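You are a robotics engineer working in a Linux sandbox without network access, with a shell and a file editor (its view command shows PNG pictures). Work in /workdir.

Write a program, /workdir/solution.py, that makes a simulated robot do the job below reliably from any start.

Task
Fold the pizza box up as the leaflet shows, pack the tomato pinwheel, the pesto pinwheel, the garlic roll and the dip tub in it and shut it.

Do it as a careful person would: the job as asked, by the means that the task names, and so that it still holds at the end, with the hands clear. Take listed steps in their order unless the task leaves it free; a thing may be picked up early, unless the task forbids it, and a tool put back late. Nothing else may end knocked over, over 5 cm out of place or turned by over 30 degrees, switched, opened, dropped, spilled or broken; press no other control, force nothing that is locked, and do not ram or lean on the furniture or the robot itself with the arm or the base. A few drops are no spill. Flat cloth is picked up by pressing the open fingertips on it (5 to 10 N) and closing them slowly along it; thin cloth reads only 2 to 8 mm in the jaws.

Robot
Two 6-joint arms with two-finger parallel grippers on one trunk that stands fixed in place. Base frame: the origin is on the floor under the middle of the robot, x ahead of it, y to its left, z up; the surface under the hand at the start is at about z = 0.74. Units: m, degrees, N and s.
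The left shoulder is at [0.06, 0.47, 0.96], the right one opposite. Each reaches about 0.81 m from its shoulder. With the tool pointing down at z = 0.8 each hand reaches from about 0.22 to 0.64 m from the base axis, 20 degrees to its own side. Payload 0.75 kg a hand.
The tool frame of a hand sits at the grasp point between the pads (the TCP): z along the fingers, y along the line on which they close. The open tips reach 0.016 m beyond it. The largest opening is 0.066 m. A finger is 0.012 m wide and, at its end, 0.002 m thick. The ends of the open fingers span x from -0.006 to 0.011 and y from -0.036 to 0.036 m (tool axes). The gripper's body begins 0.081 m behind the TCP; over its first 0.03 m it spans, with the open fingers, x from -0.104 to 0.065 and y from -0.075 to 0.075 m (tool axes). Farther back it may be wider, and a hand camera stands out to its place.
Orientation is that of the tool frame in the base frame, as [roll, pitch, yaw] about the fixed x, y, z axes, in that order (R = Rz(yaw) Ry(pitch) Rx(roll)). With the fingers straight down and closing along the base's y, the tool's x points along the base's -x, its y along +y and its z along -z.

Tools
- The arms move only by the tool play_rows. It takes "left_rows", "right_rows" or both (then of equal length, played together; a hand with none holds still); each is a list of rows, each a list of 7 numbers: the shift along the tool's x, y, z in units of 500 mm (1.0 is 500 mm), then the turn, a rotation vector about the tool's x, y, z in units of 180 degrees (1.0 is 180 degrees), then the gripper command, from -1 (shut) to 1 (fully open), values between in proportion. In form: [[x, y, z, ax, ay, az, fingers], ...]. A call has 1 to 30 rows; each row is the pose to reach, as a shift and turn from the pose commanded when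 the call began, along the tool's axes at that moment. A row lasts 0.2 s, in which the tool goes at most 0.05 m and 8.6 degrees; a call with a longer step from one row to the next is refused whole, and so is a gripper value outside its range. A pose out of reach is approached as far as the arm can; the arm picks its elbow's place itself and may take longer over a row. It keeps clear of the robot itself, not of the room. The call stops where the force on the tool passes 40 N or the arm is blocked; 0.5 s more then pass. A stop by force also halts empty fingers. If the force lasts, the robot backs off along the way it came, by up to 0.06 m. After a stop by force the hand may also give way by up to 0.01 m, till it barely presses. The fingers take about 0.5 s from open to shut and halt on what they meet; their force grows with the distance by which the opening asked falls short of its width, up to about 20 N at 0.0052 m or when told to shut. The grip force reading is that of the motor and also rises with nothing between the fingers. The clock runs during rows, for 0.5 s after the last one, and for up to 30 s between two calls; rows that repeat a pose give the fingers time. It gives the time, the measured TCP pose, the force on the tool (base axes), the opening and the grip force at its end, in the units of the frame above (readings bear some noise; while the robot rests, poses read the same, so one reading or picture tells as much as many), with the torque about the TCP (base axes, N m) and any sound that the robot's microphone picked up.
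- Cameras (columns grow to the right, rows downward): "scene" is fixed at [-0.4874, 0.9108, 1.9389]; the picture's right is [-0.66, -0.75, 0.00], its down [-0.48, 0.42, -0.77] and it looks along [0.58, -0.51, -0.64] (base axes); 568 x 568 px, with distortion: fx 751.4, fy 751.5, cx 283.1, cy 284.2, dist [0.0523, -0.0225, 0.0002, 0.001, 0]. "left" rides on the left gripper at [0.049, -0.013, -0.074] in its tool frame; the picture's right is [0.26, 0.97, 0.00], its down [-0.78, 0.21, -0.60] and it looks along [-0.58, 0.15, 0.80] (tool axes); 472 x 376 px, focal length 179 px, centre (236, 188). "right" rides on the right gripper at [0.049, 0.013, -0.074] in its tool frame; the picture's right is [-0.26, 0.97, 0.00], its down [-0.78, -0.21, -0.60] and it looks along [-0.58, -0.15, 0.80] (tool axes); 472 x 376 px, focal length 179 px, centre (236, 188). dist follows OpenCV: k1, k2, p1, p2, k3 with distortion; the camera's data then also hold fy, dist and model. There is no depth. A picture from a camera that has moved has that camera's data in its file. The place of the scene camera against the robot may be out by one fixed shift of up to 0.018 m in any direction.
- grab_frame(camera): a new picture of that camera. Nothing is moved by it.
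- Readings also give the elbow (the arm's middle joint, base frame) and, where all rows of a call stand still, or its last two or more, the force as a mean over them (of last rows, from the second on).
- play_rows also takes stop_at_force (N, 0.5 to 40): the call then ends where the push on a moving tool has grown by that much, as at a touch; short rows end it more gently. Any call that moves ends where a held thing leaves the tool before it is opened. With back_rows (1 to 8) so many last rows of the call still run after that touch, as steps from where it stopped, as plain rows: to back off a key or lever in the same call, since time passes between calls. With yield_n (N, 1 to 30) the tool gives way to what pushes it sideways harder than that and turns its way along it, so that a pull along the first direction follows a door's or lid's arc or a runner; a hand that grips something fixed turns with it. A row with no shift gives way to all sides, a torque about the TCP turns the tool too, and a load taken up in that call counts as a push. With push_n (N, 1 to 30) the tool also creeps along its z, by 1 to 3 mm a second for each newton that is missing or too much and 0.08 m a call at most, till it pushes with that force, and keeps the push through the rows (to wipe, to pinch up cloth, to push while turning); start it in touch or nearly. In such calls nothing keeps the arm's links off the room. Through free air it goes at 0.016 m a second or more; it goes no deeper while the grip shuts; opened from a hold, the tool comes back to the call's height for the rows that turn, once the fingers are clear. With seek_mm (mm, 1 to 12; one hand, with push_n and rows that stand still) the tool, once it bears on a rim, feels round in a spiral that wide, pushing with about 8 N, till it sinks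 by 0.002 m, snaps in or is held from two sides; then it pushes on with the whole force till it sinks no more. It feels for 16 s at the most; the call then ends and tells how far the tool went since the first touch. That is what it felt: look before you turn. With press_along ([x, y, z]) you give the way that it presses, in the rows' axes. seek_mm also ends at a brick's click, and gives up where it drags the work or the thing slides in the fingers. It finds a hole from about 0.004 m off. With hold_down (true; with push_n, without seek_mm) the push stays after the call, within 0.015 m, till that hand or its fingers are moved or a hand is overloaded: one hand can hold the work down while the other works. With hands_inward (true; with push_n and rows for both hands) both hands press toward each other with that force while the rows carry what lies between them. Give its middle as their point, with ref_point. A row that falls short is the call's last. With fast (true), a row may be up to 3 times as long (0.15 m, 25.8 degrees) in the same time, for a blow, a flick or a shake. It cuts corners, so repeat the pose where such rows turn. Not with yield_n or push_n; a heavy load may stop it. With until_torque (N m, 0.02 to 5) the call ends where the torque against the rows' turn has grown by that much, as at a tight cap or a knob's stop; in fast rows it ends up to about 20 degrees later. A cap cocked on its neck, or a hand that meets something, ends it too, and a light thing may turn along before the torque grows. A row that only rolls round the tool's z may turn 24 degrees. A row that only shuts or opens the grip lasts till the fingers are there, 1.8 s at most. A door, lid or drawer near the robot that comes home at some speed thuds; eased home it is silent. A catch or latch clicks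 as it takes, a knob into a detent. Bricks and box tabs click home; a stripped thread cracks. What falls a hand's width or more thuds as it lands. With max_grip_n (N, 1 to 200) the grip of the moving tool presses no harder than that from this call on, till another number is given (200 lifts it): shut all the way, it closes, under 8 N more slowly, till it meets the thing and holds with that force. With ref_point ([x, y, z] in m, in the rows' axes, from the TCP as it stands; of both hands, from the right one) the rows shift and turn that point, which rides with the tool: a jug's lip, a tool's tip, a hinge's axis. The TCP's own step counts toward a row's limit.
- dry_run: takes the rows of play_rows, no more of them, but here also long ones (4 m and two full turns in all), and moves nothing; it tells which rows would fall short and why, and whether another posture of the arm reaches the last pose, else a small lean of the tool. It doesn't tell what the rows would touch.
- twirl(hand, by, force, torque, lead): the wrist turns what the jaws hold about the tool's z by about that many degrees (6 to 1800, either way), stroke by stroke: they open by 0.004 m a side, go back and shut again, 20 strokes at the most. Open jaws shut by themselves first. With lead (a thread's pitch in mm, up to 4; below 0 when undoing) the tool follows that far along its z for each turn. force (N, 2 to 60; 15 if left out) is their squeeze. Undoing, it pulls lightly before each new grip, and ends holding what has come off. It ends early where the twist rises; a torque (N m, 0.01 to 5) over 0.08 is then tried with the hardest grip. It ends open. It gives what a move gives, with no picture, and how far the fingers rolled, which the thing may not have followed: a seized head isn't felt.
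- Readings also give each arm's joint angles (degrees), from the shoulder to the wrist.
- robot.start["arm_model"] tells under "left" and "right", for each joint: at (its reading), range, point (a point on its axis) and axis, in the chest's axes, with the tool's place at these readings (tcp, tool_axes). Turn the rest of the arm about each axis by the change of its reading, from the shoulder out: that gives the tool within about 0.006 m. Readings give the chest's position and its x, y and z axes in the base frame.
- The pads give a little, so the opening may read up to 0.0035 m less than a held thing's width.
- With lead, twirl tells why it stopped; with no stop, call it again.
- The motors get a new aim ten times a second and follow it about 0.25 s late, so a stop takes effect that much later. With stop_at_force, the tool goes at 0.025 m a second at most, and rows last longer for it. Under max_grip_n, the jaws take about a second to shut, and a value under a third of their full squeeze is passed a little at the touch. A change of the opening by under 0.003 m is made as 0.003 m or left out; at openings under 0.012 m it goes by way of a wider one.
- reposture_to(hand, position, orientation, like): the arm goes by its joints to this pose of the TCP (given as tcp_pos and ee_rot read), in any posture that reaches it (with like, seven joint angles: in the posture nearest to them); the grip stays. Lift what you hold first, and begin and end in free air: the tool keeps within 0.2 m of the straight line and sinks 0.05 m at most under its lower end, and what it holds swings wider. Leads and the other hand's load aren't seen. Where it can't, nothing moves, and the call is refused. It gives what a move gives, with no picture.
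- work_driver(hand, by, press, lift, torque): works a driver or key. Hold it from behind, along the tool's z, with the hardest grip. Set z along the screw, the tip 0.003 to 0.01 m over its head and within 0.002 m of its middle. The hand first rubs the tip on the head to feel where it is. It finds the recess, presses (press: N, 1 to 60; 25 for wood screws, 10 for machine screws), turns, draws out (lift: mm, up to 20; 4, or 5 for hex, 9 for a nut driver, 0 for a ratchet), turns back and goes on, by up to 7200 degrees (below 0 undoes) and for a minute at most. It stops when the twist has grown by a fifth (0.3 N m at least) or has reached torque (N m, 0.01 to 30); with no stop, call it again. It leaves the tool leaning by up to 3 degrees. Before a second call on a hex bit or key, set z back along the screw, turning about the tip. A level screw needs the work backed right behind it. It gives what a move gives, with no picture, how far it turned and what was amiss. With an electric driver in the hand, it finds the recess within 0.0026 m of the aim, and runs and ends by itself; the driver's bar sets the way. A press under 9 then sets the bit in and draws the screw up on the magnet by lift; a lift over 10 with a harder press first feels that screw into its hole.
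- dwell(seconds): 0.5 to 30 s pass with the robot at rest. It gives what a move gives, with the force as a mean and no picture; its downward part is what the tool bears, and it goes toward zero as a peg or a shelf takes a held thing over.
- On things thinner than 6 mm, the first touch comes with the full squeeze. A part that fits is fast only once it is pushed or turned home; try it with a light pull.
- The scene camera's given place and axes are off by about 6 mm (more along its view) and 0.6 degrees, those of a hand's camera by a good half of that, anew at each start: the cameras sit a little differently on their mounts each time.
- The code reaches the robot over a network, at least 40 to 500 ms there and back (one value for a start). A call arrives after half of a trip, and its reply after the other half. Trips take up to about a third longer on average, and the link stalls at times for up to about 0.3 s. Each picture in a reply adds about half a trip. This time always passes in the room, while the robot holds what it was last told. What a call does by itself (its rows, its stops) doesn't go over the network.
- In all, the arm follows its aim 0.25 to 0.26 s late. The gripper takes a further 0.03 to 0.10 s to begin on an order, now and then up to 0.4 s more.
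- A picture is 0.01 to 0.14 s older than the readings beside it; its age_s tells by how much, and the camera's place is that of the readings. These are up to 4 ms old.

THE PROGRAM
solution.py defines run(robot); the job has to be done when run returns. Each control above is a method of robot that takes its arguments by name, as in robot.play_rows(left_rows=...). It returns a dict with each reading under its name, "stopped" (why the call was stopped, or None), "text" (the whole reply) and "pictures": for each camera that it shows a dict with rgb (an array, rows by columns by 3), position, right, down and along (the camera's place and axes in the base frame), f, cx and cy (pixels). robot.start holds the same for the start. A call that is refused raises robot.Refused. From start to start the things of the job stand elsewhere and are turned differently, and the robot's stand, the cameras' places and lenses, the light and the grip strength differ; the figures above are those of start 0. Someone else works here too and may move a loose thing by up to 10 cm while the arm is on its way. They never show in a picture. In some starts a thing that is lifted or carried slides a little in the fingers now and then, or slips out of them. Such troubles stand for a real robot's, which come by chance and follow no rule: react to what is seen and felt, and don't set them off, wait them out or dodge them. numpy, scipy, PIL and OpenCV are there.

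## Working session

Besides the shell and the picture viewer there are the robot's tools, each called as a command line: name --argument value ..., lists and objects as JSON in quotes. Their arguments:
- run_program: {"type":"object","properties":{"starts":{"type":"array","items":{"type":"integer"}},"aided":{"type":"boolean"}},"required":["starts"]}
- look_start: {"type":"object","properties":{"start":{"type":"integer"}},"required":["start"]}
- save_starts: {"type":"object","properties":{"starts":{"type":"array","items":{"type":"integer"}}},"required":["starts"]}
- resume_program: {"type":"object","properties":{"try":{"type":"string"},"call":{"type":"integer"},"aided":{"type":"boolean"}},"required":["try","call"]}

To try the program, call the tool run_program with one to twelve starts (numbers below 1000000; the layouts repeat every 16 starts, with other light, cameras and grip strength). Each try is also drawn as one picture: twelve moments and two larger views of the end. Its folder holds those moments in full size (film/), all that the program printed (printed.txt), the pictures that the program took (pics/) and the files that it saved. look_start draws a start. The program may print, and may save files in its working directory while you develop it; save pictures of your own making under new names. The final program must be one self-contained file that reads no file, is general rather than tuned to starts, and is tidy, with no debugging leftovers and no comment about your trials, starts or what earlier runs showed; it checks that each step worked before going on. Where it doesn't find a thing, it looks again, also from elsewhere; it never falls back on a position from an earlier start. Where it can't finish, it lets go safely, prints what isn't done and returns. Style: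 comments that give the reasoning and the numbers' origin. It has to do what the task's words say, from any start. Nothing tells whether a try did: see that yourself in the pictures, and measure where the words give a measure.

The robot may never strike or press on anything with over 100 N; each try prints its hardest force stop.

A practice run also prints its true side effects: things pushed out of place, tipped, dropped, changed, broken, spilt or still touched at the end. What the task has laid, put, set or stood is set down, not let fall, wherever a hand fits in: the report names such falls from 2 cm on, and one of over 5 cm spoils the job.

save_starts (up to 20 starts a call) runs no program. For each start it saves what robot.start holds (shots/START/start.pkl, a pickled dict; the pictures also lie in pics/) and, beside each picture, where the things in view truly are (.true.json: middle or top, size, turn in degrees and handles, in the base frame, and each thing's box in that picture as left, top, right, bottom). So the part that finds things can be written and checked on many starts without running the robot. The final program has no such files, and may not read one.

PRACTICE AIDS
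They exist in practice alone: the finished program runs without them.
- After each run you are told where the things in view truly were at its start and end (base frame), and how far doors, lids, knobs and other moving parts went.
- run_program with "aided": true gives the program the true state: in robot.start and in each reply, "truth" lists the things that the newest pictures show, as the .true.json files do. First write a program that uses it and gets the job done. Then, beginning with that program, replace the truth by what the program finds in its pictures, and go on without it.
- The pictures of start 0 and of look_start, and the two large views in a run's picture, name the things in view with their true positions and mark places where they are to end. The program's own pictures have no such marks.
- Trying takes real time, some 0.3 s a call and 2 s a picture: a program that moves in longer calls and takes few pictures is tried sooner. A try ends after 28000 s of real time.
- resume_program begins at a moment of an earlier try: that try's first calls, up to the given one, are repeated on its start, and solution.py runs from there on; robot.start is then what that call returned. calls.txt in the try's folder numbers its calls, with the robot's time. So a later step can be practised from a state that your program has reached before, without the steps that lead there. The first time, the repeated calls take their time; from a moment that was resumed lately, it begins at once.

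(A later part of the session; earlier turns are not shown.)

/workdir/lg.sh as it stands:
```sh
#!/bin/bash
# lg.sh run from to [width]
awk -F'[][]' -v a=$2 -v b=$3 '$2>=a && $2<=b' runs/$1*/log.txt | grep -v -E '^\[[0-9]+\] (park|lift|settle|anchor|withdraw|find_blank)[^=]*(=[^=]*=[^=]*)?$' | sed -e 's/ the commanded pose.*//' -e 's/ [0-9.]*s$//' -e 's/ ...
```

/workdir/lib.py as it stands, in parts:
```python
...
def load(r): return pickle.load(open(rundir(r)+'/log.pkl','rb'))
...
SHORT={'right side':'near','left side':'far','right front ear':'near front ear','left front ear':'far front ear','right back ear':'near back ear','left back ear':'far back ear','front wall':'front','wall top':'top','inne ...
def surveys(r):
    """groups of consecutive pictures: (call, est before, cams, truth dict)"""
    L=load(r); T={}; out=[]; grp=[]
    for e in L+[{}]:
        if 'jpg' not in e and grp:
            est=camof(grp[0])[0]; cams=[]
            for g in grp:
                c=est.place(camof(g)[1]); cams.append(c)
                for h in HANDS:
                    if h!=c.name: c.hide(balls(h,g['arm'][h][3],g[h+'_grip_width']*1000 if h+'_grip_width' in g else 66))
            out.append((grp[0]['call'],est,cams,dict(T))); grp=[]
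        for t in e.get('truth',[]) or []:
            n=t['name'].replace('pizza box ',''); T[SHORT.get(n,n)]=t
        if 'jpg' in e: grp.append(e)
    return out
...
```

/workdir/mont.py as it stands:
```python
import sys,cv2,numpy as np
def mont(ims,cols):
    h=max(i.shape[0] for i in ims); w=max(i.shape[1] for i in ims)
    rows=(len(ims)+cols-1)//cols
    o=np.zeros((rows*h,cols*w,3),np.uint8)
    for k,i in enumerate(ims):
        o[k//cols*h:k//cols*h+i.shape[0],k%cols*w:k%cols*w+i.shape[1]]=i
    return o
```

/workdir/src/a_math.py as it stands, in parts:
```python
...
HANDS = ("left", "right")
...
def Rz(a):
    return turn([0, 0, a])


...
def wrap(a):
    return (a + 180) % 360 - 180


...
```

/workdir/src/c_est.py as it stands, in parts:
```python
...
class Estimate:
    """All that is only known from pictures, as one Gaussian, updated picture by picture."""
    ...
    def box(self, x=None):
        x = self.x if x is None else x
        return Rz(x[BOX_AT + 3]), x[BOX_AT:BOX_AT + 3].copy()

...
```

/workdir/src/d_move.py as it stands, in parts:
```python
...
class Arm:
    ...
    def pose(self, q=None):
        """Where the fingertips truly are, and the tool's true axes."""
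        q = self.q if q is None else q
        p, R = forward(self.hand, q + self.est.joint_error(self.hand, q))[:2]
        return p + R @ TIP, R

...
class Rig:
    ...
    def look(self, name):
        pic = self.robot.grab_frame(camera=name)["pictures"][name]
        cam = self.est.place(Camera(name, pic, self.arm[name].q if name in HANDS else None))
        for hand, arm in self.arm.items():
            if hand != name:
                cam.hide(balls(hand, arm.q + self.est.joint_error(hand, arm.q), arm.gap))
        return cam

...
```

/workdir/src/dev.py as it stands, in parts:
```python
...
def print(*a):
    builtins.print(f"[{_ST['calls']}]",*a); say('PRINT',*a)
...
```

View /workdir/v/l.png

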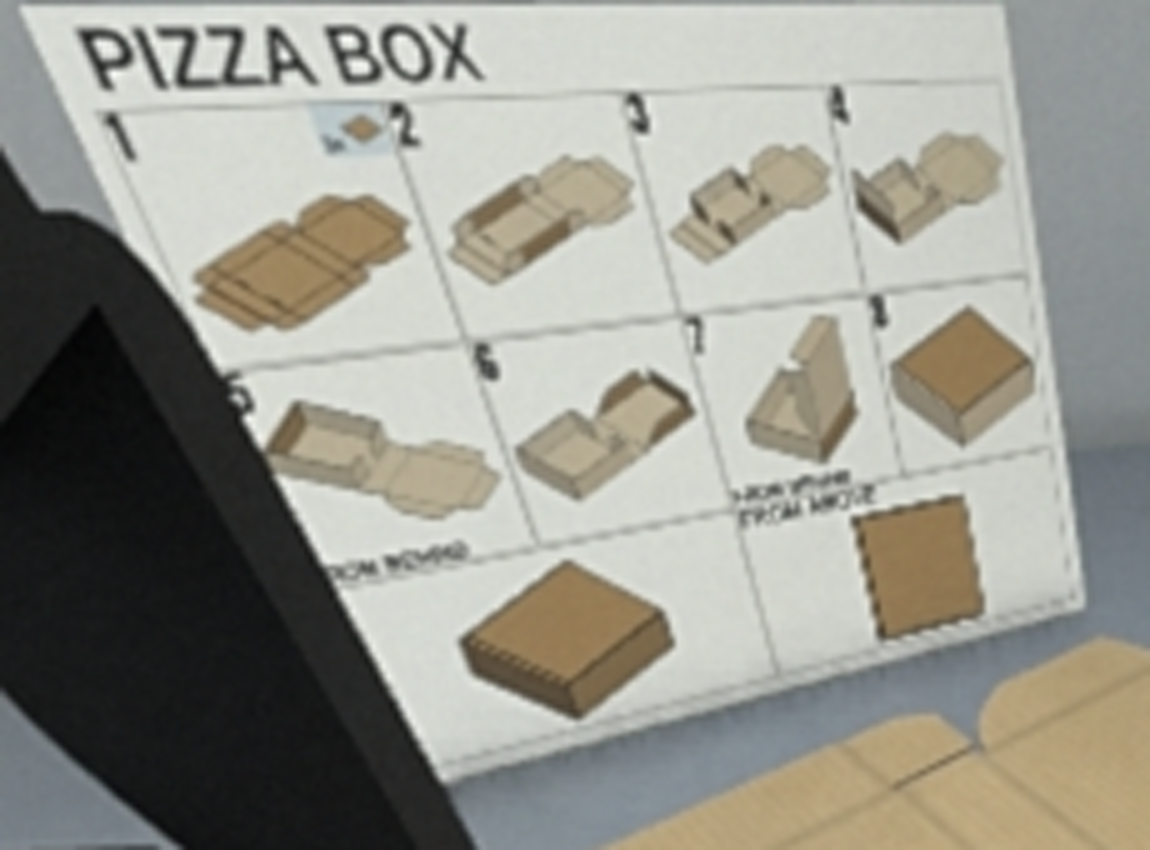

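```bash
cd /workdir; cat > t3.py <<'E'
from lib import *
r=sys.argv[1]; a,b=int(sys.argv[2]),int(sys.argv[3])
L=load(r); T={}
for e in L:
    for t in e.get('truth',[]) or []:
        n=t['name'].replace('pizza box ',''); T[SHORT.get(n,n)]=t
    if not(a<=e['call']<=b) or e['fn']=='grab_frame': continue
    est=Estimate(); est.x=e['x'].copy()
    s=''
    bx=T.get('pizza box')
    for h in HANDS:
        arm=Arm(h,e,est); p,R=arm.pose(); g=arm.pose(e['arm'][h][0])[0]
        if p[2]>950: continue
        if bx:
            B=Rz(wrap(bx['yaw']+180)); c=np.array(bx['centre'])*1000; c[2]=740
        else: B,c=est.box()
        s+=f" {h[0]}: box{B.T@(p-c)} lag{B.T@(g-p)} F{B.T@arm.force} w{arm.width:.0f}"
    print(e['call'],s, (np.array(bx['centre'])*1000), round(wrap(bx['yaw']+180),1) if bx else '')
E
OMP_NUM_THREADS=1 python3 t3.py 048_start17 51 104 | grep -v 'w66'
```

```text
51  l: box[-15.9  51.6   4.4] lag[ 3.1  1.4 -0.6] F[-6.   4.1  9.8] w0 r: box[  30.3 -195.3    2.3] lag[ 1.6 -0.9  1.5] F[ 2.6  1.7 14.7] w0 [446. -39. 741.] -11.0
52  l: box[-55.3  47.7   5.3] lag[-1.8 -3.9 -1.5] F[ 7.7 -5.   1.6] w0 r: box[  25.1 -195.9    2.6] lag[4.9 2.  1.2] F[7.6 2.2 3.1] w0 [390. -31. 741.] -3.0
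58  l: box[-10.5  50.4  40.6] lag[-0.2  1.5 -1.8] F[-5.9  8.2  0.6] w0 r: box[  31.1 -199.1   36. ] lag[0.8 1.4 2.8] F[1.4 2.7 2.8] w0 [389. -31. 742.] -3.0
62  l: box[-11.5  53.3   3.4] lag[ 0.9 -1.4  0.4] F[ 0.8 -0.3 12.8] w0 r: box[  31.9 -199.6    2.5] lag[0.1 2.  1.4] F[-0.2  0.4 15.5] w0 [389. -31. 741.] -3.0
63  l: box[-45.3  44.7   4.2] lag[-0.1 -3.3 -0.3] F[ 8.1 -7.2 -0.5] w0 r: box[  32.1 -198.8    2.6] lag[ 1.  -0.5  1.2] F[-5.8 -9.2 11.3] w0 [380. -26. 741.] -1.0
69  l: box[-9.6 52.  40.9] lag[-0.9 -0.5 -2.1] F[-5.6  4.7  1.9] w0 r: box[  35.2 -197.6   40.4] lag[-1.7 -0.2 -1.6] F[ 0.5 -0.3  2.6] w0 [379. -26. 742.] -1.0
73  l: box[-10.4  53.6   3.4] lag[-0.  -2.1  0.4] F[ 2.  -4.   9.1] w0 r: box[  32.6 -198.1    2.6] lag[1.  0.3 1.3] F[ 3.7  2.2 17.5] w0 [379. -26. 741.] -1.0
74  l: box[-38.8  49.6   4. ] lag[ 0.7 -2.8 -0.2] F[ 7.5 -7.9  0.9] w0 r: box[  30.8 -199.2    2.7] lag[1.3 2.7 1.1] F[4.7 7.4 7.2] w0 [374. -30. 741.] 1.0
80  l: box[-9.6 52.9 39.7] lag[-0.9 -2.2 -0.9] F[-5.4  6.6  2.4] w0 r: box[  29.5 -200.1   39.9] lag[ 2.   1.1 -1.1] F[0.8 1.7 3.1] w0 [374. -30. 742.] 1.0
84  l: box[-10.   54.    3.5] lag[-0.5 -3.3  0.4] F[ 1.7 -2.8  9.7] w0 r: box[  29.7 -200.6    2.7] lag[1.8 1.7 1.1] F[-2.  -0.6 13.7] w0 [374. -30. 741.] 1.0
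85  l: box[-31.9  46.7   3.9] lag[ 0.3 -2.8 -0.1] F[ 5.5 -6.6 -2.3] w0 r: box[  31.6 -199.4    2.6] lag[-1.6 -2.3  1.2] F[-6.1 -7.4  9.9] w0 [369. -26. 741.] 3.0
93  [368. -26. 742.] 3.0
97  l: box[-9.9 48.7 39.5] lag[-1.   2.3 -0.7] F[-3.8  7.3  1.2] w0 [368. -26. 742.] 3.0
98  l: box[-9.5 47.  38.9] lag[-1.4  3.9 -0.1] F[-3.3  6.7  1.7] w0 r: box[  32.3 -198.9   38.6] lag[0.6 0.5 0.2] F[-6.3 -3.9  1.6] w0 [368. -26. 742.] 3.0
102  l: box[-13.1  51.8   3.6] lag[ 2.2 -0.9  0.2] F[ 1.8 -1.5 14.1] w0 r: box[  31.4 -198.1    2.5] lag[ 1.5 -0.3  1.3] F[ 1.7  1.8 12.4] w0 [368. -26. 741.] 3.0
103  l: box[-27.  50.   4.] lag[ 3.6 -0.1 -0.1] F[ 4.5 -7.4 -2.2] w0 r: box[  29.1 -200.5    3. ] lag[4.8 3.8 0.8] F[6.8 6.6 2.1] w0 [362. -32. 742.] 4.0
```

```bash
cd /workdir; ./lg.sh 048_start17 255 415 190
```

```text
[256]    survey est [383.5 -86.7  15.1] err [-4.5  4.3  0.1] top=80/70 inner=99/108 near=73/88 nfe=85/90
[256] == done rolling the front wall t 545.3 front=90 top=70 inner=108 far=90 ffe=90 fbe=93 near=88 nfe=90 nbe=93
[257] lock_front l16 w=0.0 F=12  
[259] lock_front l13 w=0.0 F=25  
[261] lock_front l2 w=0.0 F=16  
[262] lock_front l13 w=0.0 F=26 inner=106 
[264] lock_front l3 w=0.0 F=15  
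[265] lock_front l13 w=0.0 F=24  
[267] lock_front l2 w=0.0 F=17  
[268] lock_front l13 w=0.0 F=22  
[269] PRINT locking the tabs: the tabs haven't clicked
[274] lock_front l25 w=0.0 F=14  
[275] lock_front l13 w=0.0 F=25  
[277] lock_front l2 w=0.0 F=17  
[278] lock_front l13 w=0.0 F=28 inner=103 
[280] lock_front l3 w=0.0 F=16  
[281] lock_front l13 w=0.0 F=24  
[283] lock_front l2 w=0.0 F=17  
[284] lock_front l13 w=0.0 F=32 top=72 
[285] PRINT locking the tabs: the tabs haven't clicked
[290] lock_front l25 w=0.0 F=14  
[291] lock_front l13 w=0.0 F=29 inner=100 
[293] lock_front l2 w=0.0 F=17  
[294] lock_front l13 w=0.0 F=24  
[296] lock_front l3 w=0.0 F=7  
[297] lock_front l13 w=0.0 F=22  
[299] lock_front l2 w=0.0 F=18  
[300] lock_front l13 w=0.0 F=27 inner=96 
[301] == done locking the tabs t 668.4 front=89 top=74 inner=96 far=88 ffe=90 fbe=93 near=88 nfe=90 nbe=93
[302] pinch<grip_front l15 w=38.0 F=14  
[305]    survey est [387.8 -89.4  15.2] err [-0.2  1.6  0.2] top=80/74
[306] pinch<grip_front l12 w=8.4 F=3 top=70 inner=110 
[307] carry<float_lid l25 w=8.4 F=8 pizza=[437,54,742,-3] top=72 inner=108 
[308] float_lid r13 w=65.7 F=4  
[311]    survey est [435.   55.1  -2.7] err [-2.   1.1  0.3] top=80/72 inner=99/108
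[312] pitch<float_lid l4 w=8.4 F=10 pizza=[437,56,752,-3] 
[313] get_under<float_lid r12 w=65.7 F=7  
[314] pitch<float_lid l4 w=8.4 F=9 pizza=[437,56,742,-3] lid=4 
[315] float_lid r21 w=66.1 F=6 lid=13 
[316] float_lid r27 w=65.7 F=5 lid=-0 
[317] let_go<float_lid l10 w=25.8 F=6  
[320]    survey est [435.3  55.9  -2.4] err [-2.7  0.9  0.6] top=80/73 inner=99/106 back=10/0
[320] == done floating the lid t 708.6 front=90 top=73 inner=106 far=88 ffe=90 fbe=93 near=88 nfe=90 nbe=92
[321] lid_flap l22 w=65.7 F=9 back=10 
[324]    survey est [435.   56.1  -2.4] err [-3.   1.1  0.6] top=80/73 inner=99/106
[325] get_under<lid_flap l12 w=66.1 F=12  
[326] pin<lid_flap r14 w=0.0 F=10 inner=104 
[327] pin<lid_flap r10 w=0.0 F=6 pizza=[441,54,759,-3] back=8 fw=5 
[328] crease<lid_flap l16 w=66.1 F=20 r16 w=0.0 F=14 pizza=[443,51,774,-3] nw=13 fw=14 
[329] settle<crease l2 w=66.1 F=9 pizza=[447,52,777,-3] fw=17 
[330] crease<lid_flap l9 w=66.1 F=18 r9 w=0.0 F=17 pizza=[453,53,779,-4] 
[332] crease<lid_flap l9 w=66.1 F=28 r9 w=0.0 F=13 pizza=[457,52,780,-5] nw=10 fw=19 
[335] crease<lid_flap l8 w=66.1 F=16 r8 w=0.0 F=9 pizza=[458,51,775,-6] nw=4 fw=15 
[336] lift<crease l6 w=66.1 F=9 pizza=[464,51,784,-6] nw=9 fw=22 
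[337] lift<crease r9 w=0.0 F=5 pizza=[453,53,770,-4] back=10 nw=2 fw=8 
[338] park<lid_flap l25 w=65.7 F=7 pizza=[588,122,741,-24] back=8 
[341]    survey est [585.5 122.9 -24.3] err [-2.5  0.9 -0.3] top=80/73 inner=99/104 fw=0/8
[341] PRINT the near wing: the near wing stands at -0 degrees only
[345] park<withdraw r16 w=65.7 F=7 top=75 
[348]    survey est [584.6 123.7 -24.1] err [-3.4  1.7 -0.1] top=80/75 inner=99/104 fw=0/8
[350] pinch<grip_front l22 w=38.0 F=11  
[353]    survey est [584.5 124.  -24.1] err [-3.5  2.  -0.1] top=80/75 inner=99/104 fw=0/8
[354] pinch<grip_front l12 w=8.4 F=4  
[355] carry<lid_flap l28 w=8.4 F=8 pizza=[442,54,742,-3] 
[356] let_go<lid_flap l10 w=26.6 F=6  
[357] lid_flap l22 w=66.1 F=10  
[360]    survey est [437.4  55.3  -2.4] err [-3.6  1.3  0.6] top=80/75 inner=99/104 fw=0/8
[361] get_under<lid_flap l12 w=66.1 F=13  
[362] pin<lid_flap r20 w=0.0 F=9  
[363] pin<lid_flap r9 w=0.0 F=9 pizza=[444,55,756,-2] 
[364] crease<lid_flap l16 w=66.1 F=21 r16 w=0.0 F=15 pizza=[450,55,771,-3] nw=11 fw=12 
[365] settle<crease l2 w=66.1 F=20 pizza=[461,56,773,-4] 
[366] crease<lid_flap l9 w=66.1 F=19 r9 w=0.0 F=15 pizza=[473,56,775,-7] fw=16 
[368] crease<lid_flap l9 w=66.1 F=25 r9 w=0.0 F=12 pizza=[478,56,776,-8] 
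[371] crease<lid_flap l8 w=66.1 F=17 r8 w=0.0 F=9 pizza=[482,57,771,-9] nw=4 fw=12 
[372] lift<crease l6 w=66.1 F=20 nw=7 
[373] lift<crease r9 w=0.0 F=5 pizza=[479,58,751,-8] back=11 nw=2 fw=8 
[374] park<lid_flap l25 w=66.1 F=6 pizza=[503,83,741,-9] !! stopped in row 3 (left hand): the force on the tool passed its limit at 40 N (the readings are from after the stop);
[374] PRINT the near wing: stopped in row 3 (left hand): the force on the tool passed its limit at 40 N (the readings are from after the stop);
[382]    survey est [499.5  85.5  -8.3] err [-3.5  2.5  0.7] top=80/76 inner=99/103 fw=0/8
[384] pinch<grip_front l18 w=38.0 F=8  
[387]    survey est [499.6  85.4  -8.3] err [-3.4  2.4  0.7] top=80/76 inner=99/103 fw=0/8
[388] pinch<grip_front l12 w=8.4 F=4  
[389] carry<lid_flap l12 w=8.4 F=10 pizza=[444,53,742,-3] 
[390] let_go<lid_flap l10 w=26.6 F=5  
[391] lid_flap l22 w=66.1 F=10  
[394]    survey est [440.7  55.7  -2.7] err [-3.3  2.7  0.3] top=80/75 inner=99/104 fw=0/8
[395] get_under<lid_flap l13 w=66.1 F=12  
[396] pin<lid_flap r21 w=0.0 F=9  
[397] pin<lid_flap r9 w=0.0 F=17 pizza=[446,53,759,-3] back=8 nw=5 
[398] crease<lid_flap l16 w=66.1 F=18 r16 w=0.0 F=17 nw=48 
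[399] settle<crease l2 w=66.1 F=21 nw=54 
[400] crease<lid_flap l9 w=66.1 F=28 r9 w=0.0 F=16 pizza=[449,51,754,-3] nw=62 
[402] crease<lid_flap l9 w=66.1 F=32 r9 w=0.0 F=13 pizza=[454,49,753,-4] 
[404] crease<lid_flap l8 w=66.1 F=18 r8 w=0.0 F=19 pizza=[463,49,754,-5] nw=47 
[405] lift<crease l6 w=66.1 F=5 nw=32 
[406] lift<crease r9 w=0.0 F=4 pizza=[462,51,741,-5] 
[410]    survey est [459.1  53.7  -4.7] err [-2.9  2.7  0.3] top=80/76 inner=99/103 fw=0/8
[410] PRINT the near wing: the near wing stands at 31 degrees only
```

```bash
cd /workdir; ./lg.sh 048_start17 225 256 190; OMP_NUM_THREADS=1 python3 t3.py 048_start17 321 338; ./lg.sh 048_start26 205 290 150
```

```text
[225] raise_front l30 w=66.1 F=13 nfe=89 front=87 top=7 far=88 inner=6 ffe=89 
[226] raise_front l1 w=66.1 F=13 front=90 
[227] raise_front l25 w=66.1 F=9 front=43 top=1 inner=1 ffe=85 
[230]    survey est [ 409.6 -121.3   15.3] err [0.6 1.7 0.3] front=46/43 near=73/78 nfe=83/90
[231] == done raising the front wall t 480.7 front=43 far=88 ffe=85 fbe=93 near=78 nfe=90 nbe=93
[232] carry<roll_front r8 w=1.9 F=12 pizza=[383,-85,743,15] 
[233] upright<roll_front r3 w=1.9 F=15  
[236]    survey est [383.  -85.2  15.1] err [-0.   0.8  0.1] near=73/78 nfe=84/90
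[237] roll_front l5 w=66.1 F=9  
[238] roll_front l30 w=65.7 F=8 nfe=85 front=75 ffe=88 
[239] roll_front l19 w=65.7 F=11 near=82 nfe=103 front=91 top=60 inner=14 
[240] roll_front l8 w=46.7 F=12 pizza=[385,-89,741,16] near=90 nfe=92 top=97 inner=19 
[241] roll_front l5 w=22.8 F=14 inner=59 !! stopped in row 5 (left hand): the held thing left the tool;
[242] roll_front l1 w=22.8 F=17 nfe=90 
[243] roll_front l8 w=20.1 F=19 inner=65 
[244] roll_front l16 w=10.3 F=16 top=70 inner=106 
[245] roll_front l8 w=8.4 F=4  
[246] roll_front l18 w=8.4 F=19 inner=111 
[247] roll_front l8 w=9.9 F=9 inner=108 
[248] roll_front l20 w=8.4 F=18 top=73 
[249] roll_front l8 w=8.4 F=4  
[250] roll_front l20 w=8.4 F=18 top=69 inner=111 
[251] roll_front l8 w=10.6 F=8 inner=106 
[252] roll_front l20 w=8.4 F=17 inner=109 
[253] roll_front l11 w=29.6 F=5  
[256]    survey est [383.5 -86.7  15.1] err [-4.5  4.3  0.1] top=80/70 inner=99/108 near=73/88 nfe=85/90
[256] == done rolling the front wall t 545.3 front=90 top=70 inner=108 far=90 ffe=90 fbe=93 near=88 nfe=90 nbe=93
321  l: box[-104.4 -215.5   86.1] lag[-0.6  0.1 -0.1] F[-2.4  7.9  2.7] w66 r: box[   7.3 -335.3  115.7] lag[ -8.6   0.8 -17.2] F[ 2.   1.7 -3.1] w66 [438.  55. 741.] -3.0
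325  l: box[ -79.7 -216.2   22. ] lag[-0.5  1.2 -0.3] F[-5.  10.6  2.6] w66 r: box[   7.4 -334.9  116.7] lag[ -8.9   0.6 -18.1] F[ 2.  -0.2 -3. ] w66 [438.  55. 741.] -3.0
326  l: box[ -82.8 -214.9   21.7] lag[-1.1  1.3 -0.1] F[-3.   8.7  2.8] w66 r: box[  58.4 -233.9   50.5] lag[ -8.   -0.5 -16.7] F[-8.4 -4.6  0. ] w0 [438.  55. 741.] -2.0
327  l: box[ -82.2 -215.5   21.3] lag[-1.   1.4  0.4] F[-3.3  6.4  1.5] w66 r: box[  52.7 -235.1    6.7] lag[-1.3  2.5 -2.9] F[-0.5 -0.1  5.7] w0 [441.  54. 759.] -3.0
328  l: box[ -64.5 -218.    41.8] lag[13.1  7.2  3.2] F[-16.5  11.6   2.5] w66 r: box[  51.4 -234.     9.6] lag[-2.1  4.3 -5.8] F[ 4.6 -0.2 12.9] w0 [443.  51. 774.] -3.0
329  l: box[ -59.2 -214.8   42.2] lag[4.  2.7 2.8] F[-7.  -6.1  1. ] w66 r: box[  47.9 -234.9   10.7] lag[-2.6  4.  -6.9] F[ 6.1 -0.6 13.5] w0 [447.  52. 777.] -3.0
330  l: box[ -46.5 -210.2   28.2] lag[ 4.2 -3.8  9.9] F[-13.8  11.3   3.1] w66 r: box[  46.6 -235.2   11.3] lag[-3.2  3.7 -7.5] F[11.7  4.4 12.2] w0 [453.  53. 779.] -4.0
331  l: box[ -45.6 -209.6   29.1] lag[ 2.3 -3.4  9. ] F[-7.9 -0.2 -0.1] w66 r: box[  45.6 -234.3   11.5] lag[-3.3  3.7 -7.7] F[11.6  4.1 11.7] w0 [454.  52. 780.] -4.0
332  l: box[ -37.8 -213.4   20.2] lag[ 3.8 -0.2  2.6] F[-17.7  19.8   8.7] w66 r: box[  48.  -234.7   11.4] lag[-4.6  4.6 -7.6] F[ 3.9 -1.  12.2] w0 [457.  52. 780.] -5.0
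333  l: box[ -37.4 -213.5   20.5] lag[3.4 0.9 2.4] F[-18.1  17.2   7.7] w66 r: box[  48.4 -234.1   11.4] lag[-5.1  5.  -7.7] F[ 4.4 -0.9 11.6] w0 [457.  51. 780.] -5.0
334  l: box[ -36.7 -214.    20.7] lag[2.7 1.3 2.1] F[-14.    9.6   4.5] w66 r: box[  49.2 -234.7   11.5] lag[-5.8  5.6 -7.7] F[ 5.4 -1.2 11.2] w0 [457.  51. 780.] -5.0
335  l: box[ -66.1 -214.4   37.7] lag[ 0.7 -1.1  6.6] F[  7.2 -13.3  -6. ] w66 r: box[  51.3 -233.9    9.8] lag[-5.   5.5 -6. ] F[-0.2 -0.9  9.1] w0 [458.  51. 775.] -6.0
336  l: box[ -74.8 -216.    82.2] lag[ 3.4 -0.1 12.2] F[-0.3 -0.8 -8.6] w66 r: box[  46.4 -234.1   12.4] lag[-6.1  5.1 -8.6] F[ 0.3 -3.8 15.5] w0 [464.  51. 784.] -6.0
337  l: box[ -70.2 -217.6   94.2] lag[2.5 2.9 0.2] F[ 0.9 -1.  -5. ] w66 r: box[  51.  -232.2   82.1] lag[ -7.6   0.7 -18.3] F[-0.4  0.1 -5.1] w0 [453.  53. 770.] -4.0
338  r: box[  32.8 -317.7   85.1] lag[ -8.   -3.  -21.3] F[-0.1  0.4 -4. ] w0 [588. 122. 741.] -24.0
[205] pinch<grip_front l12 w=37.7 F=12  
[209]    survey est [426.4 -28.2  -0.8] err [-3.6 -4.2 -0.8] 
[210] pinch<grip_front l13 w=8.5 F=7  
[211] carry<float_lid l14 w=8.5 F=11 pizza=[442,58,746,-3] 
[212] float_lid r13 w=65.9 F=3  
[215]    survey est [438.8  55.   -3.2] err [-3.2 -3.  -0.2] 
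[216] pitch<float_lid l4 w=8.5 F=11 pizza=[440,60,757,-3] 
[217] get_under<float_lid r12 w=65.9 F=7  
[218] pitch<float_lid l4 w=8.5 F=11 pizza=[439,62,741,-2] 
[219] float_lid r21 w=65.9 F=5 flap=3 lid=14 
[220] float_lid r27 w=65.9 F=5 lid=-1 
[221] let_go<float_lid l10 w=25.6 F=6  
[224]    survey est [435.5  55.1  -2.9] err [-3.5 -4.9  0.1] back=9/-1
[224] == done floating the lid t 495.6 front=90 top=80 inner=99 far=90 ffe=90 fbe=93 near=89 nfe=90 nbe=93
[225] lid_flap l22 w=65.7 F=12 back=10 
[228]    survey est [435.2  54.8  -2.9] err [-3.8 -5.2  0.1] 
[229] get_under<lid_flap l12 w=65.7 F=14  
[230] pin<lid_flap r21 w=0.0 F=9  
[231] pin<lid_flap r10 w=0.0 F=15 pizza=[442,60,758,-3] nw=7 fw=4 
[232] crease<lid_flap l16 w=65.9 F=23 r16 w=0.0 F=17 nw=48 
[233] settle<crease l2 w=65.9 F=22 pizza=[447,60,760,-4] nw=53 
[234] crease<lid_flap l9 w=65.9 F=27 r9 w=0.0 F=16 pizza=[466,58,752,-7] back=7 nw=60 
[236] crease<lid_flap l9 w=65.9 F=35 r9 w=0.0 F=18  
[237] settle<crease l2 w=65.9 F=16 pizza=[464,54,752,-5] 
[238] crease<lid_flap l8 w=65.9 F=18 r8 w=0.0 F=14 pizza=[471,55,753,-7] nw=47 
[239] lift<crease l6 w=65.7 F=6 nw=32 
[240] lift<crease r9 w=0.0 F=5 pizza=[470,57,741,-7] 
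[244]    survey est [465.9  52.   -7.3] err [-4.1 -5.  -0.3] 
[244] PRINT the near wing: the near wing stands at 31 degrees only
[251]    survey est [465.9  52.   -7.3] err [-4.1 -5.  -0.3] nw=29/32
[253] pinch<grip_front l18 w=37.7 F=9  
[256]    survey est [465.9  52.   -7.3] err [-4.1 -5.  -0.3] nw=29/32
[257] pinch<grip_front l12 w=8.5 F=6  
[258] carry<lid_flap l6 w=8.5 F=9 pizza=[443,59,742,-3] 
[259] let_go<lid_flap l10 w=25.6 F=6  
[260] lid_flap l22 w=65.7 F=13  
[263]    survey est [439.3  54.   -2.9] err [-3.7 -5.   0.1] nw=29/32
[264] get_under<lid_flap l13 w=65.7 F=14  
[265] pin<lid_flap r20 w=0.0 F=9  
[266] pin<lid_flap r10 w=0.0 F=15 pizza=[443,58,753,-3] 
[267] crease<lid_flap l16 w=65.9 F=20 r16 w=0.0 F=21 nw=94 
[268] settle<crease l2 w=65.9 F=18 nw=99 
[269] crease<lid_flap l9 w=65.9 F=17 r9 w=0.0 F=16 nw=138 
[270] settle<crease l2 w=65.9 F=16 nw=151 
[271] crease<lid_flap l9 w=65.5 F=24 r9 w=0.0 F=17 nw=172 
[274] crease<lid_flap l8 w=65.7 F=17 r8 w=0.0 F=19 nw=98 
[276] lift<crease r9 w=0.0 F=5 pizza=[442,58,741,-3] 
[280]    survey est [438.4  53.8  -2.9] err [-3.6 -4.2  0.1] nw=73/98
[280] PRINT the near wing: the near wing stands at 73 degrees only
[287]    survey est [438.3  53.4  -2.8] err [-3.7 -4.6  0.2] nw=91/98
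[287] == done the near wing t 624.5 front=90 top=80 inner=99 back=7 far=90 ffe=90 fbe=93 near=89 nfe=90 nbe=93 nw=98
[289] pinch<grip_front l17 w=37.7 F=9  
```

```bash
cd /workdir; OMP_NUM_THREADS=1 python3 t3.py 048_start17 232 272 | cut -c1-190; for s in 19 23 26; do echo == $s; grep -E 'roll_front|lock_front|click' runs/048_start$s/log.txt | sed -e 's/ the commanded pose.*//' | cut -c1-150; done
```

```text
232  l: box[ 58.2 169.3 158.4] lag[-1.2 -1.5 -0.1] F[ 1.7 -1.3 -5. ] w66 r: box[ 81.6 -31.8  31.6] lag[1.3 0.7 1.2] F[10.7  2.  -5.1] w2 [383. -85. 743.] 15.0
233  l: box[ 58.5 169.9 159.1] lag[-1.3 -1.1 -0.8] F[ 2.  -1.1 -5. ] w66 r: box[ 81.6 -31.7  28.9] lag[1.6 1.5 3.8] F[-9.  -1.6 12.3] w2 [383. -86. 741.] 15.0
237  l: box[ 41.1 227.2 102.6] lag[ 0.8 -0.2  1.1] F[ 4.4 -6.7 -3. ] w66 r: box[ 81.7 -31.6  28.9] lag[1.5 1.5 3.9] F[-7.2 -1.2 11.5] w2 [383. -86. 741.] 15.0
238  l: box[ 41.4 139.5  75.5] lag[  0.7 -70.  -28.4] F[-3.4  6.6  2.1] w66 r: box[ 82.  -31.6  28.8] lag[1.2 1.4 4. ] F[-6.6 -1.6 11.9] w2 [383. -86. 741.] 15.0
239  l: box[42.4 71.  47.2] lag[-0.3 -1.5 -0.1] F[-3.1  9.1  6.1] w66 r: box[ 82.3 -31.5  29. ] lag[0.9 1.4 3.8] F[-5.1 -1.4 11.5] w2 [383. -86. 741.] 15.0
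240  l: box[42.4 67.4 25.1] lag[-0.2  2.7 -2.2] F[-2.8 10.5  5.9] w47 r: box[ 81.8 -32.2  28.9] lag[-0.2  4.   3.9] F[-5.6 -2.8 12.8] w2 [385. -89. 741.] 16.0
241  l: box[42.6 78.6 18. ] lag[-0.7  3.7 -3.3] F[  4.  -12.4   5. ] w23 r: box[ 81.9 -31.4  28.9] lag[-0.8  5.4  3.9] F[-1.1 -0.3  2.1] w2 [386. -91. 741.] 16.0
242  l: box[42.5 78.8 18.3] lag[-0.6  3.5 -3.7] F[-5.8 15.6 -1.4] w23 r: box[ 82.  -31.3  29. ] lag[-0.8  5.3  3.8] F[-0.5 -0.9  2.6] w2 [386. -91. 742.] 16.0
243  l: box[41.4 80.8 21.1] lag[ 0.   1.8 -6.6] F[  7.  -17.3   0. ] w20 r: box[ 82.1 -30.7  29.4] lag[0.4 1.8 3.4] F[0.6 1.9 0.7] w2 [384. -87. 742.] 15.0
244  l: box[41.  84.8 23.9] lag[-2.   0.5 -9.4] F[  6.2 -14.9  -1.8] w10 r: box[ 81.2 -31.3  29.4] lag[-1.1  5.1  3.4] F[ 1.2 -0.3  1.3] w2 [387. -89. 742.] 15.0
245  l: box[40.7 85.4 24.3] lag[-1.9 -1.  -9.8] F[-1.7  3.4 -0.6] w8 r: box[ 81.2 -31.8  30.1] lag[-1.3  4.6  2.6] F[ 0.5 -1.5  1.6] w2 [387. -88. 743.] 15.0
246  l: box[40.  85.9 22.3] lag[-1.6  0.7 -7.8] F[  6.9 -17.5  -0.1] w8 r: box[ 81.  -31.4  29.3] lag[-1.6  6.4  3.5] F[ 1.3  0.1 -0.5] w2 [388. -90. 742.] 15.0
247  l: box[40.4 84.8 24.1] lag[-2.4  0.8 -9.6] F[ 3.2 -8.6  0.4] w10 r: box[ 80.7 -32.1  29.3] lag[-1.5  6.1  3.5] F[ 0.7 -0.9  0.8] w2 [388. -89. 742.] 15.0
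248  l: box[40.2 85.9 23. ] lag[-0.9  0.4 -8.5] F[  7.2 -16.1  -0.3] w8 r: box[ 81.4 -31.1  29.4] lag[-1.   5.8  3.4] F[-2.7  0.6  0.4] w2 [387. -90. 742.] 15.0
249  l: box[39.7 85.4 26.8] lag[ -1.7   0.2 -12.3] F[-0.9  2.3 -3.5] w8 r: box[ 81.2 -31.9  30.5] lag[-2.   5.9  2.3] F[-1.8 -0.4  2. ] w2 [388. -89. 743.] 15.0
250  l: box[40.6 86.4 23. ] lag[-2.   1.1 -8.5] F[  7.3 -16.1  -3. ] w8 r: box[ 81.5 -30.9  30.2] lag[-1.8  6.9  2.6] F[-0.7 -0.2  0.6] w2 [388. -91. 742.] 15.0
251  l: box[40.1 84.7 24.5] lag[ -1.8   1.9 -10. ] F[ 3.4 -7.7 -0.1] w11 r: box[ 81.1 -31.7  30.2] lag[-1.7  6.7  2.6] F[-0.6 -1.5  0.3] w2 [388. -90. 742.] 15.0
252  l: box[40.2 86.  22.8] lag[-1.7  1.5 -8.3] F[  6.  -16.4   0.1] w8 r: box[ 81.6 -31.2  30.2] lag[-1.9  7.2  2.6] F[-1.  -0.2  0.4] w2 [388. -91. 742.] 15.0
253  l: box[40.9 85.9 87. ] lag[-2.4  1.6 -7.5] F[-0.2 -1.1 -4.4] w30 r: box[ 81.5 -31.   30.1] lag[-1.8  7.   2.7] F[ 0.7 -0.3  0.7] w2 [388. -91. 742.] 15.0
257  l: box[-2.5 84.5 78.9] lag[-0.9  0.8 -7.4] F[  2.8 -11.   -2.8] w0 r: box[ 81.2 -30.7  30. ] lag[-1.5  6.6  2.8] F[-0.1 -0.4 -0.1] w2 [388. -91. 742.] 15.0
258  l: box[-3.1 84.  77.9] lag[-0.6  0.3 -6.4] F[-0.1 -0.6 -1.7] w0 r: box[ 81.  -31.6  30. ] lag[-1.5  6.6  2.8] F[1.  0.2 0.9] w2 [388. -90. 742.] 15.0
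259  l: box[-4.6 85.5 54.5] lag[ 0.9 -1.2 -1. ] F[-1.7 10.1 22.6] w0 r: box[ 81.  -31.6  29.8] lag[-1.5  6.6  3. ] F[ 0.  -1.4 -0.1] w2 [388. -90. 742.] 15.0
260  l: box[-4.7 82.8 83.2] lag[1.1 1.6 0.3] F[ 1.3 -0.5 -4.3] w0 r: box[ 80.9 -31.6  29.9] lag[-1.4  6.6  2.9] F[ 0.6 -0.4  0.1] w2 [388. -90. 742.] 15.0
261  l: box[-46.1  82.   72.8] lag[ 0.4  0.3 -1.3] F[  2.  -15.8  -2.2] w0 r: box[ 80.9 -31.5  29.8] lag[-1.4  6.5  3. ] F[0.3 0.7 1.2] w2 [388. -90. 742.] 15.0
262  l: box[-46.4  82.3  54.4] lag[ 0.8 -0.1 -0.9] F[ 0.5 -4.1 26. ] w0 r: box[ 80.9 -31.6  29.7] lag[-1.4  6.6  3.1] F[ 0.1  0.1 -0.6] w2 [388. -90. 742.] 15.0
263  l: box[-47.6  79.8  83.1] lag[2.  2.4 0.5] F[ 0.1 -0.9 -5. ] w0 r: box[ 80.9 -31.6  29.7] lag[-1.4  6.6  3.1] F[0.  0.4 0. ] w2 [388. -90. 742.] 15.0
264  l: box[38.7 88.7 72.6] lag[-0.4 -2.3 -1.1] F[-4.6 14.   1.3] w0 r: box[ 80.8 -31.5  29.7] lag[-1.4  6.5  3.1] F[-0.4 -1.   0.2] w2 [388. -90. 742.] 15.0
265  l: box[40.6 86.7 54.4] lag[-1.3 -0.6 -0.9] F[-0.3 -1.1 23.5] w0 r: box[ 82.  -31.5  29.4] lag[-1.6  6.2  3.4] F[ 0.5 -0.5 -0.8] w2 [387. -90. 742.] 15.0
266  l: box[41.7 87.  84. ] lag[-3.3 -0.6 -0.5] F[-0.1 -0.7 -4.8] w0 r: box[ 81.  -31.1  29.5] lag[-1.5  6.1  3.3] F[-0.2 -0.6 -0.3] w2 [388. -90. 742.] 15.0
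267  l: box[-2.5 81.3 71.3] lag[-0.2 -0.3  0.2] F[  2.8 -16.8  -2.7] w0 r: box[ 82.  -31.3  29.5] lag[-1.6  6.   3.3] F[ 0.2 -0.1  0.1] w2 [387. -90. 742.] 15.0
268  l: box[-3.9 81.8 54.5] lag[ 1.2 -0.7 -1. ] F[-2.2  7.9 20.9] w0 r: box[ 82.  -31.3  29.4] lag[-1.6  6.   3.4] F[0.4 0.8 0.9] w2 [387. -90. 742.] 15.0
269  l: box[-4.5 78.8 83.6] lag[ 1.8  2.3 -0.1] F[ 0.5 -0.5 -4.3] w0 r: box[ 82.  -31.3  29.4] lag[-1.6  6.   3.4] F[-0.6 -0.3  0.4] w2 [387. -90. 742.] 15.0
270  l: box[-11.4  77.  181.8] lag[-0.8 -0.3  0.8] F[-2.9 15.8 -3.1] w20 r: box[ 81.9 -31.1  29.4] lag[-1.5  5.9  3.4] F[ 0.8 -0.6  0.2] w2 [387. -90. 742.] 15.0
271  l: box[-11.6  76.7 182. ] lag[-0.5 -0.1  0.6] F[-2.4 13.8 -2.6] w20 r: box[ 87.8 -57.2 142.2] lag[ -6.    5.8 -20.6] F[-1.2  0.1 -3.9] w22 [387. -90. 742.] 15.0
272  r: box[ 89.1 -57.4 145.4] lag[ -7.3   6.  -23.8] F[ 2.6 -0.4 -3.2] w22 [387. -90. 742.] 15.0
== 19
[253] carry<roll_front r8 w=1.9 F=13 pizza=[384,-87,743,16] 
[254] upright<roll_front r3 w=1.9 F=4  
[258] roll_front l5 w=66.0 F=9  
[259] roll_front l30 w=65.8 F=8 front=72 ffe=88 
[260] roll_front l20 w=66.0 F=12 near=79 front=91 nfe=110 top=60 inner=13 
[261] roll_front l8 w=45.1 F=5 near=92 top=84 inner=17 ffe=92 !! stopped in row 8 (left hand): the held thing left the tool;
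[262] roll_front l1 w=44.9 F=13  
[263] roll_front l6 w=65.8 F=10 near=86 nfe=99 top=75 inner=10 
[264] roll_front l7 w=45.9 F=12 pizza=[388,-90,741,16] near=90 nfe=94 top=95 inner=15 
[265] roll_front l6 w=65.6 F=11 front=87 nfe=89 top=79 inner=10 
[266] roll_front l7 w=46.4 F=9 nfe=92 top=95 inner=16 
[267] roll_front l6 w=65.6 F=10 near=88 nfe=89 top=78 inner=11 
[268] roll_front l7 w=46.2 F=11 top=96 inner=16 
[269] roll_front l6 w=65.5 F=10 top=80 inner=12 
[270] roll_front l8 w=24.3 F=15 near=90 front=90 top=97 inner=53 !! stopped in row 8 (left hand): the held thing left the tool;
[271] roll_front l1 w=23.1 F=5 inner=56 
[272] roll_front l8 w=18.0 F=6 pizza=[386,-85,743,14] top=91 inner=70 
[273] roll_front l16 w=8.3 F=20 pizza=[388,-89,742,14] top=70 inner=110 
[274] roll_front l8 w=8.3 F=1 top=73 inner=108 
[275] roll_front l18 w=8.3 F=19 top=80 inner=100 !! None ['heard: click, click'] click, click
[276] roll_front l11 w=30.4 F=5  
[280] carry<lock_front r8 w=1.9 F=9 pizza=[429,-32,755,0] 
[281] let_go<lock_front r10 w=25.8 F=5 pizza=[430,-30,742,0] 
[282] park<lock_front r22 w=66.0 F=7  
== 23
[283] carry<roll_front r8 w=2.0 F=14 pizza=[380,-83,742,16] far=89 
[284] upright<roll_front r3 w=2.0 F=11  
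[288] roll_front l6 w=66.0 F=8  
[289] roll_front l30 w=66.0 F=9 nfe=85 front=75 ffe=89 
[290] roll_front l19 w=66.0 F=12 near=82 nfe=105 front=91 top=62 inner=14 
[291] roll_front l8 w=45.9 F=11 near=90 nfe=93 top=92 inner=29 
[292] roll_front l5 w=22.1 F=12 pizza=[382,-87,741,16] nfe=90 top=97 inner=62 !! stopped in row 5 (left hand): the held thing left the tool;
[293] roll_front l1 w=22.1 F=9  
[294] roll_front l8 w=19.4 F=6 pizza=[379,-81,744,15] top=89 inner=74 
[295] roll_front l16 w=8.5 F=19 pizza=[382,-86,743,15] top=72 inner=108 
[296] roll_front l8 w=8.8 F=6 top=76 inner=104 
[297] roll_front l18 w=8.5 F=3 top=80 inner=100 !! None ['heard: click, click'] click, click
[298] roll_front l11 w=29.6 F=6  
[302] carry<lock_front r8 w=2.0 F=12 pizza=[421,-27,745,0] 
[303] let_go<lock_front r10 w=25.8 F=4  
[304] park<lock_front r22 w=66.0 F=8  
== 26
[181] carry<roll_front r8 w=2.0 F=12 pizza=[389,-84,742,16] far=89 
[182] upright<roll_front r3 w=2.0 F=7  
[186] roll_front l5 w=65.9 F=8  
[187] roll_front l30 w=65.8 F=9 front=73 ffe=89 
[188] roll_front l20 w=65.9 F=13 nfe=104 near=83 front=91 top=64 inner=14 
[189] roll_front l8 w=45.2 F=13 nfe=94 near=92 top=98 inner=23 
[190] roll_front l5 w=22.3 F=13 nfe=90 inner=60 !! stopped in row 5 (left hand): the held thing left the tool;
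[191] roll_front l1 w=22.1 F=14  
[192] roll_front l8 w=18.2 F=15 top=86 inner=78 
[193] roll_front l16 w=8.4 F=20 pizza=[392,-88,742,15] near=88 top=71 inner=109 
[194] roll_front l8 w=8.4 F=2  
[195] roll_front l18 w=8.4 F=20  
[196] roll_front l8 w=8.5 F=12 top=75 inner=105 
[197] roll_front l20 w=8.5 F=20 top=81 inner=100 !! None ['heard: click, click'] click, click
[198] roll_front l11 w=29.5 F=5  
[202] carry<lock_front r8 w=2.0 F=10 pizza=[429,-25,745,0] 
[203] let_go<lock_front r10 w=26.0 F=5 pizza=[430,-24,741,0] 
[204] park<lock_front r22 w=65.9 F=7  
```

```bash
cd /workdir; grep -h '!! stopped' runs/04[3-8]*/log.txt | sed -e 's/.*!! //' | sed -e 's/row [0-9]*/row N/' | cut -c1-520 | sort | uniq -c | sort -rn | head -6; for s in 19 23 26; do OMP_NUM_THREADS=1 python3 t3.py 048_start$s 0 999 | grep -A3 -E "^($(grep -E 'roll_front l11' runs/048_start$s/log.txt | head -1 | tr -d '[' | cut -d']' -f1)) " | cut -c1-170; done
```

```text
      4 stopped in row N (left hand): the held thing left the tool; the commanded pose is now the measured one ['stopped in row 8 (left hand): the held thing left the tool; the commanded pose is now the measured one'] 
      4 stopped in row N (left hand): the held thing left the tool; the commanded pose is now the measured one ['stopped in row 5 (left hand): the held thing left the tool; the commanded pose is now the measured one'] 
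      3 stopped in row N (left hand): the held thing left the tool; the commanded pose is now the measured one ['stopped in row 6 (left hand): the held thing left the tool; the commanded pose is now the measured one'] 
      1 stopped in row N (right hand): the force on the tool passed its limit at 40 N (the readings are from after the stop); the commanded pose is now the measured one ['stopped in row 16 (right hand): the force on the tool passed its limit at 40 N (the readings are from after the stop); the commanded pose is now the measured one'] 
      1 stopped in row N (right hand): the force on the tool passed its limit at 40 N (the readings are from after the stop); the commanded pose is now the measured one ['stopped in row 15 (right hand): the force on the tool passed its limit at 40 N (the readings are from after the stop); the commanded pose is now the measured one'] 
      1 stopped in row N (left hand): the held thing left the tool; the commanded pose is now the measured one ['stopped in row 4 (left hand): the held thing left the tool; the commanded pose is now the measured one'] 
276  l: box[42.9 85.8 88.2] lag[-3.6 -0.8 -8.4] F[ 0.3  1.2 -4.4] w30 r: box[ 83.9 -32.7  29.4] lag[-2.  6.  4.] F[2.5 1.  0.3] w2 [388. -89. 742.] 14.0
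280  l: box[-19.6  36.   90.5] lag[ -3.7  -1.  -10.7] F[ 1.5 -1.7 -3.6] w30 r: box[ 82.6 -33.4  43.6] lag[ -9.    4.8 -10.2] F[-6.8 -5.   3.7] w2 [429. -32. 755.] 0.0
281  l: box[-20.1  33.5  91.8] lag[ -4.2  -0.4 -11.9] F[ 2.4 -3.6 -3.5] w30 r: box[ 82.3 -33.7  95.7] lag[ -9.7   3.1 -12.3] F[-0.1  0.3 -4.5] w26 [430. -30. 742.] 0.0
282  l: box[-20.1  33.6  93.5] lag[ -4.2  -0.5 -13.6] F[ 6.7 -9.5 -1.7] w30 [430. -30. 742.] 0.0
298  l: box[44.6 80.8 88.8] lag[-2.3 -0.9 -8.5] F[-0.8  1.2 -5.4] w30 r: box[ 84.  -37.1  33.3] lag[1.2 3.8 0.4] F[-0.3 -0.7 -0.6] w2 [382. -85. 742.] 15.0
302  l: box[-16.   31.   91.7] lag[ -2.7  -0.8 -11.5] F[-0.8  2.4 -3.8] w30 r: box[ 84.3 -37.3  34.9] lag[-1.4  2.6 -1.2] F[-8.8 -6.2  4.3] w2 [421. -27. 745.] 0.0
303  l: box[-15.7  29.3  93.4] lag[ -3.1  -0.2 -13.2] F[ 0.3 -0.1 -3.3] w30 r: box[ 84.4 -37.1  83.6] lag[-1.5  1.5  0.2] F[ 0.  -0.7 -4.1] w26 [421. -26. 742.] 0.0
304  l: box[-15.4  28.7  95.5] lag[ -3.3   0.5 -15.3] F[ 1.4 -2.7 -2.9] w30 [421. -26. 742.] 0.0
198  l: box[37.7 83.1 87.5] lag[-1.3 -0.7 -7.5] F[-1.7  2.  -4.2] w30 r: box[ 76.1 -36.7  33.6] lag[-1.2  5.9 -0.1] F[-0.4  0.4  0.1] w2 [392. -87. 742.] 16.0
202  l: box[-22.7  27.3  90.5] lag[ -2.   -0.  -10.5] F[-1.1  1.3 -4.1] w30 r: box[ 77.4 -38.4  36.1] lag[-5.   1.3 -2.5] F[-7.6 -5.5  3. ] w2 [429. -25. 745.] 0.0
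203  l: box[-23.7  25.8  92.2] lag[ -2.    0.4 -12.2] F[-0.1 -1.2 -3.8] w30 r: box[ 75.6 -39.9  87.4] lag[-4.2  1.8 -3.9] F[ 1.4  0.2 -4.8] w26 [430. -24. 741.] 0.0
204  l: box[-22.7  25.   97.7] lag[ -3.    1.3 -17.7] F[ 3.2 -4.7 -1.4] w30 [430. -24. 741.] 0.0
```

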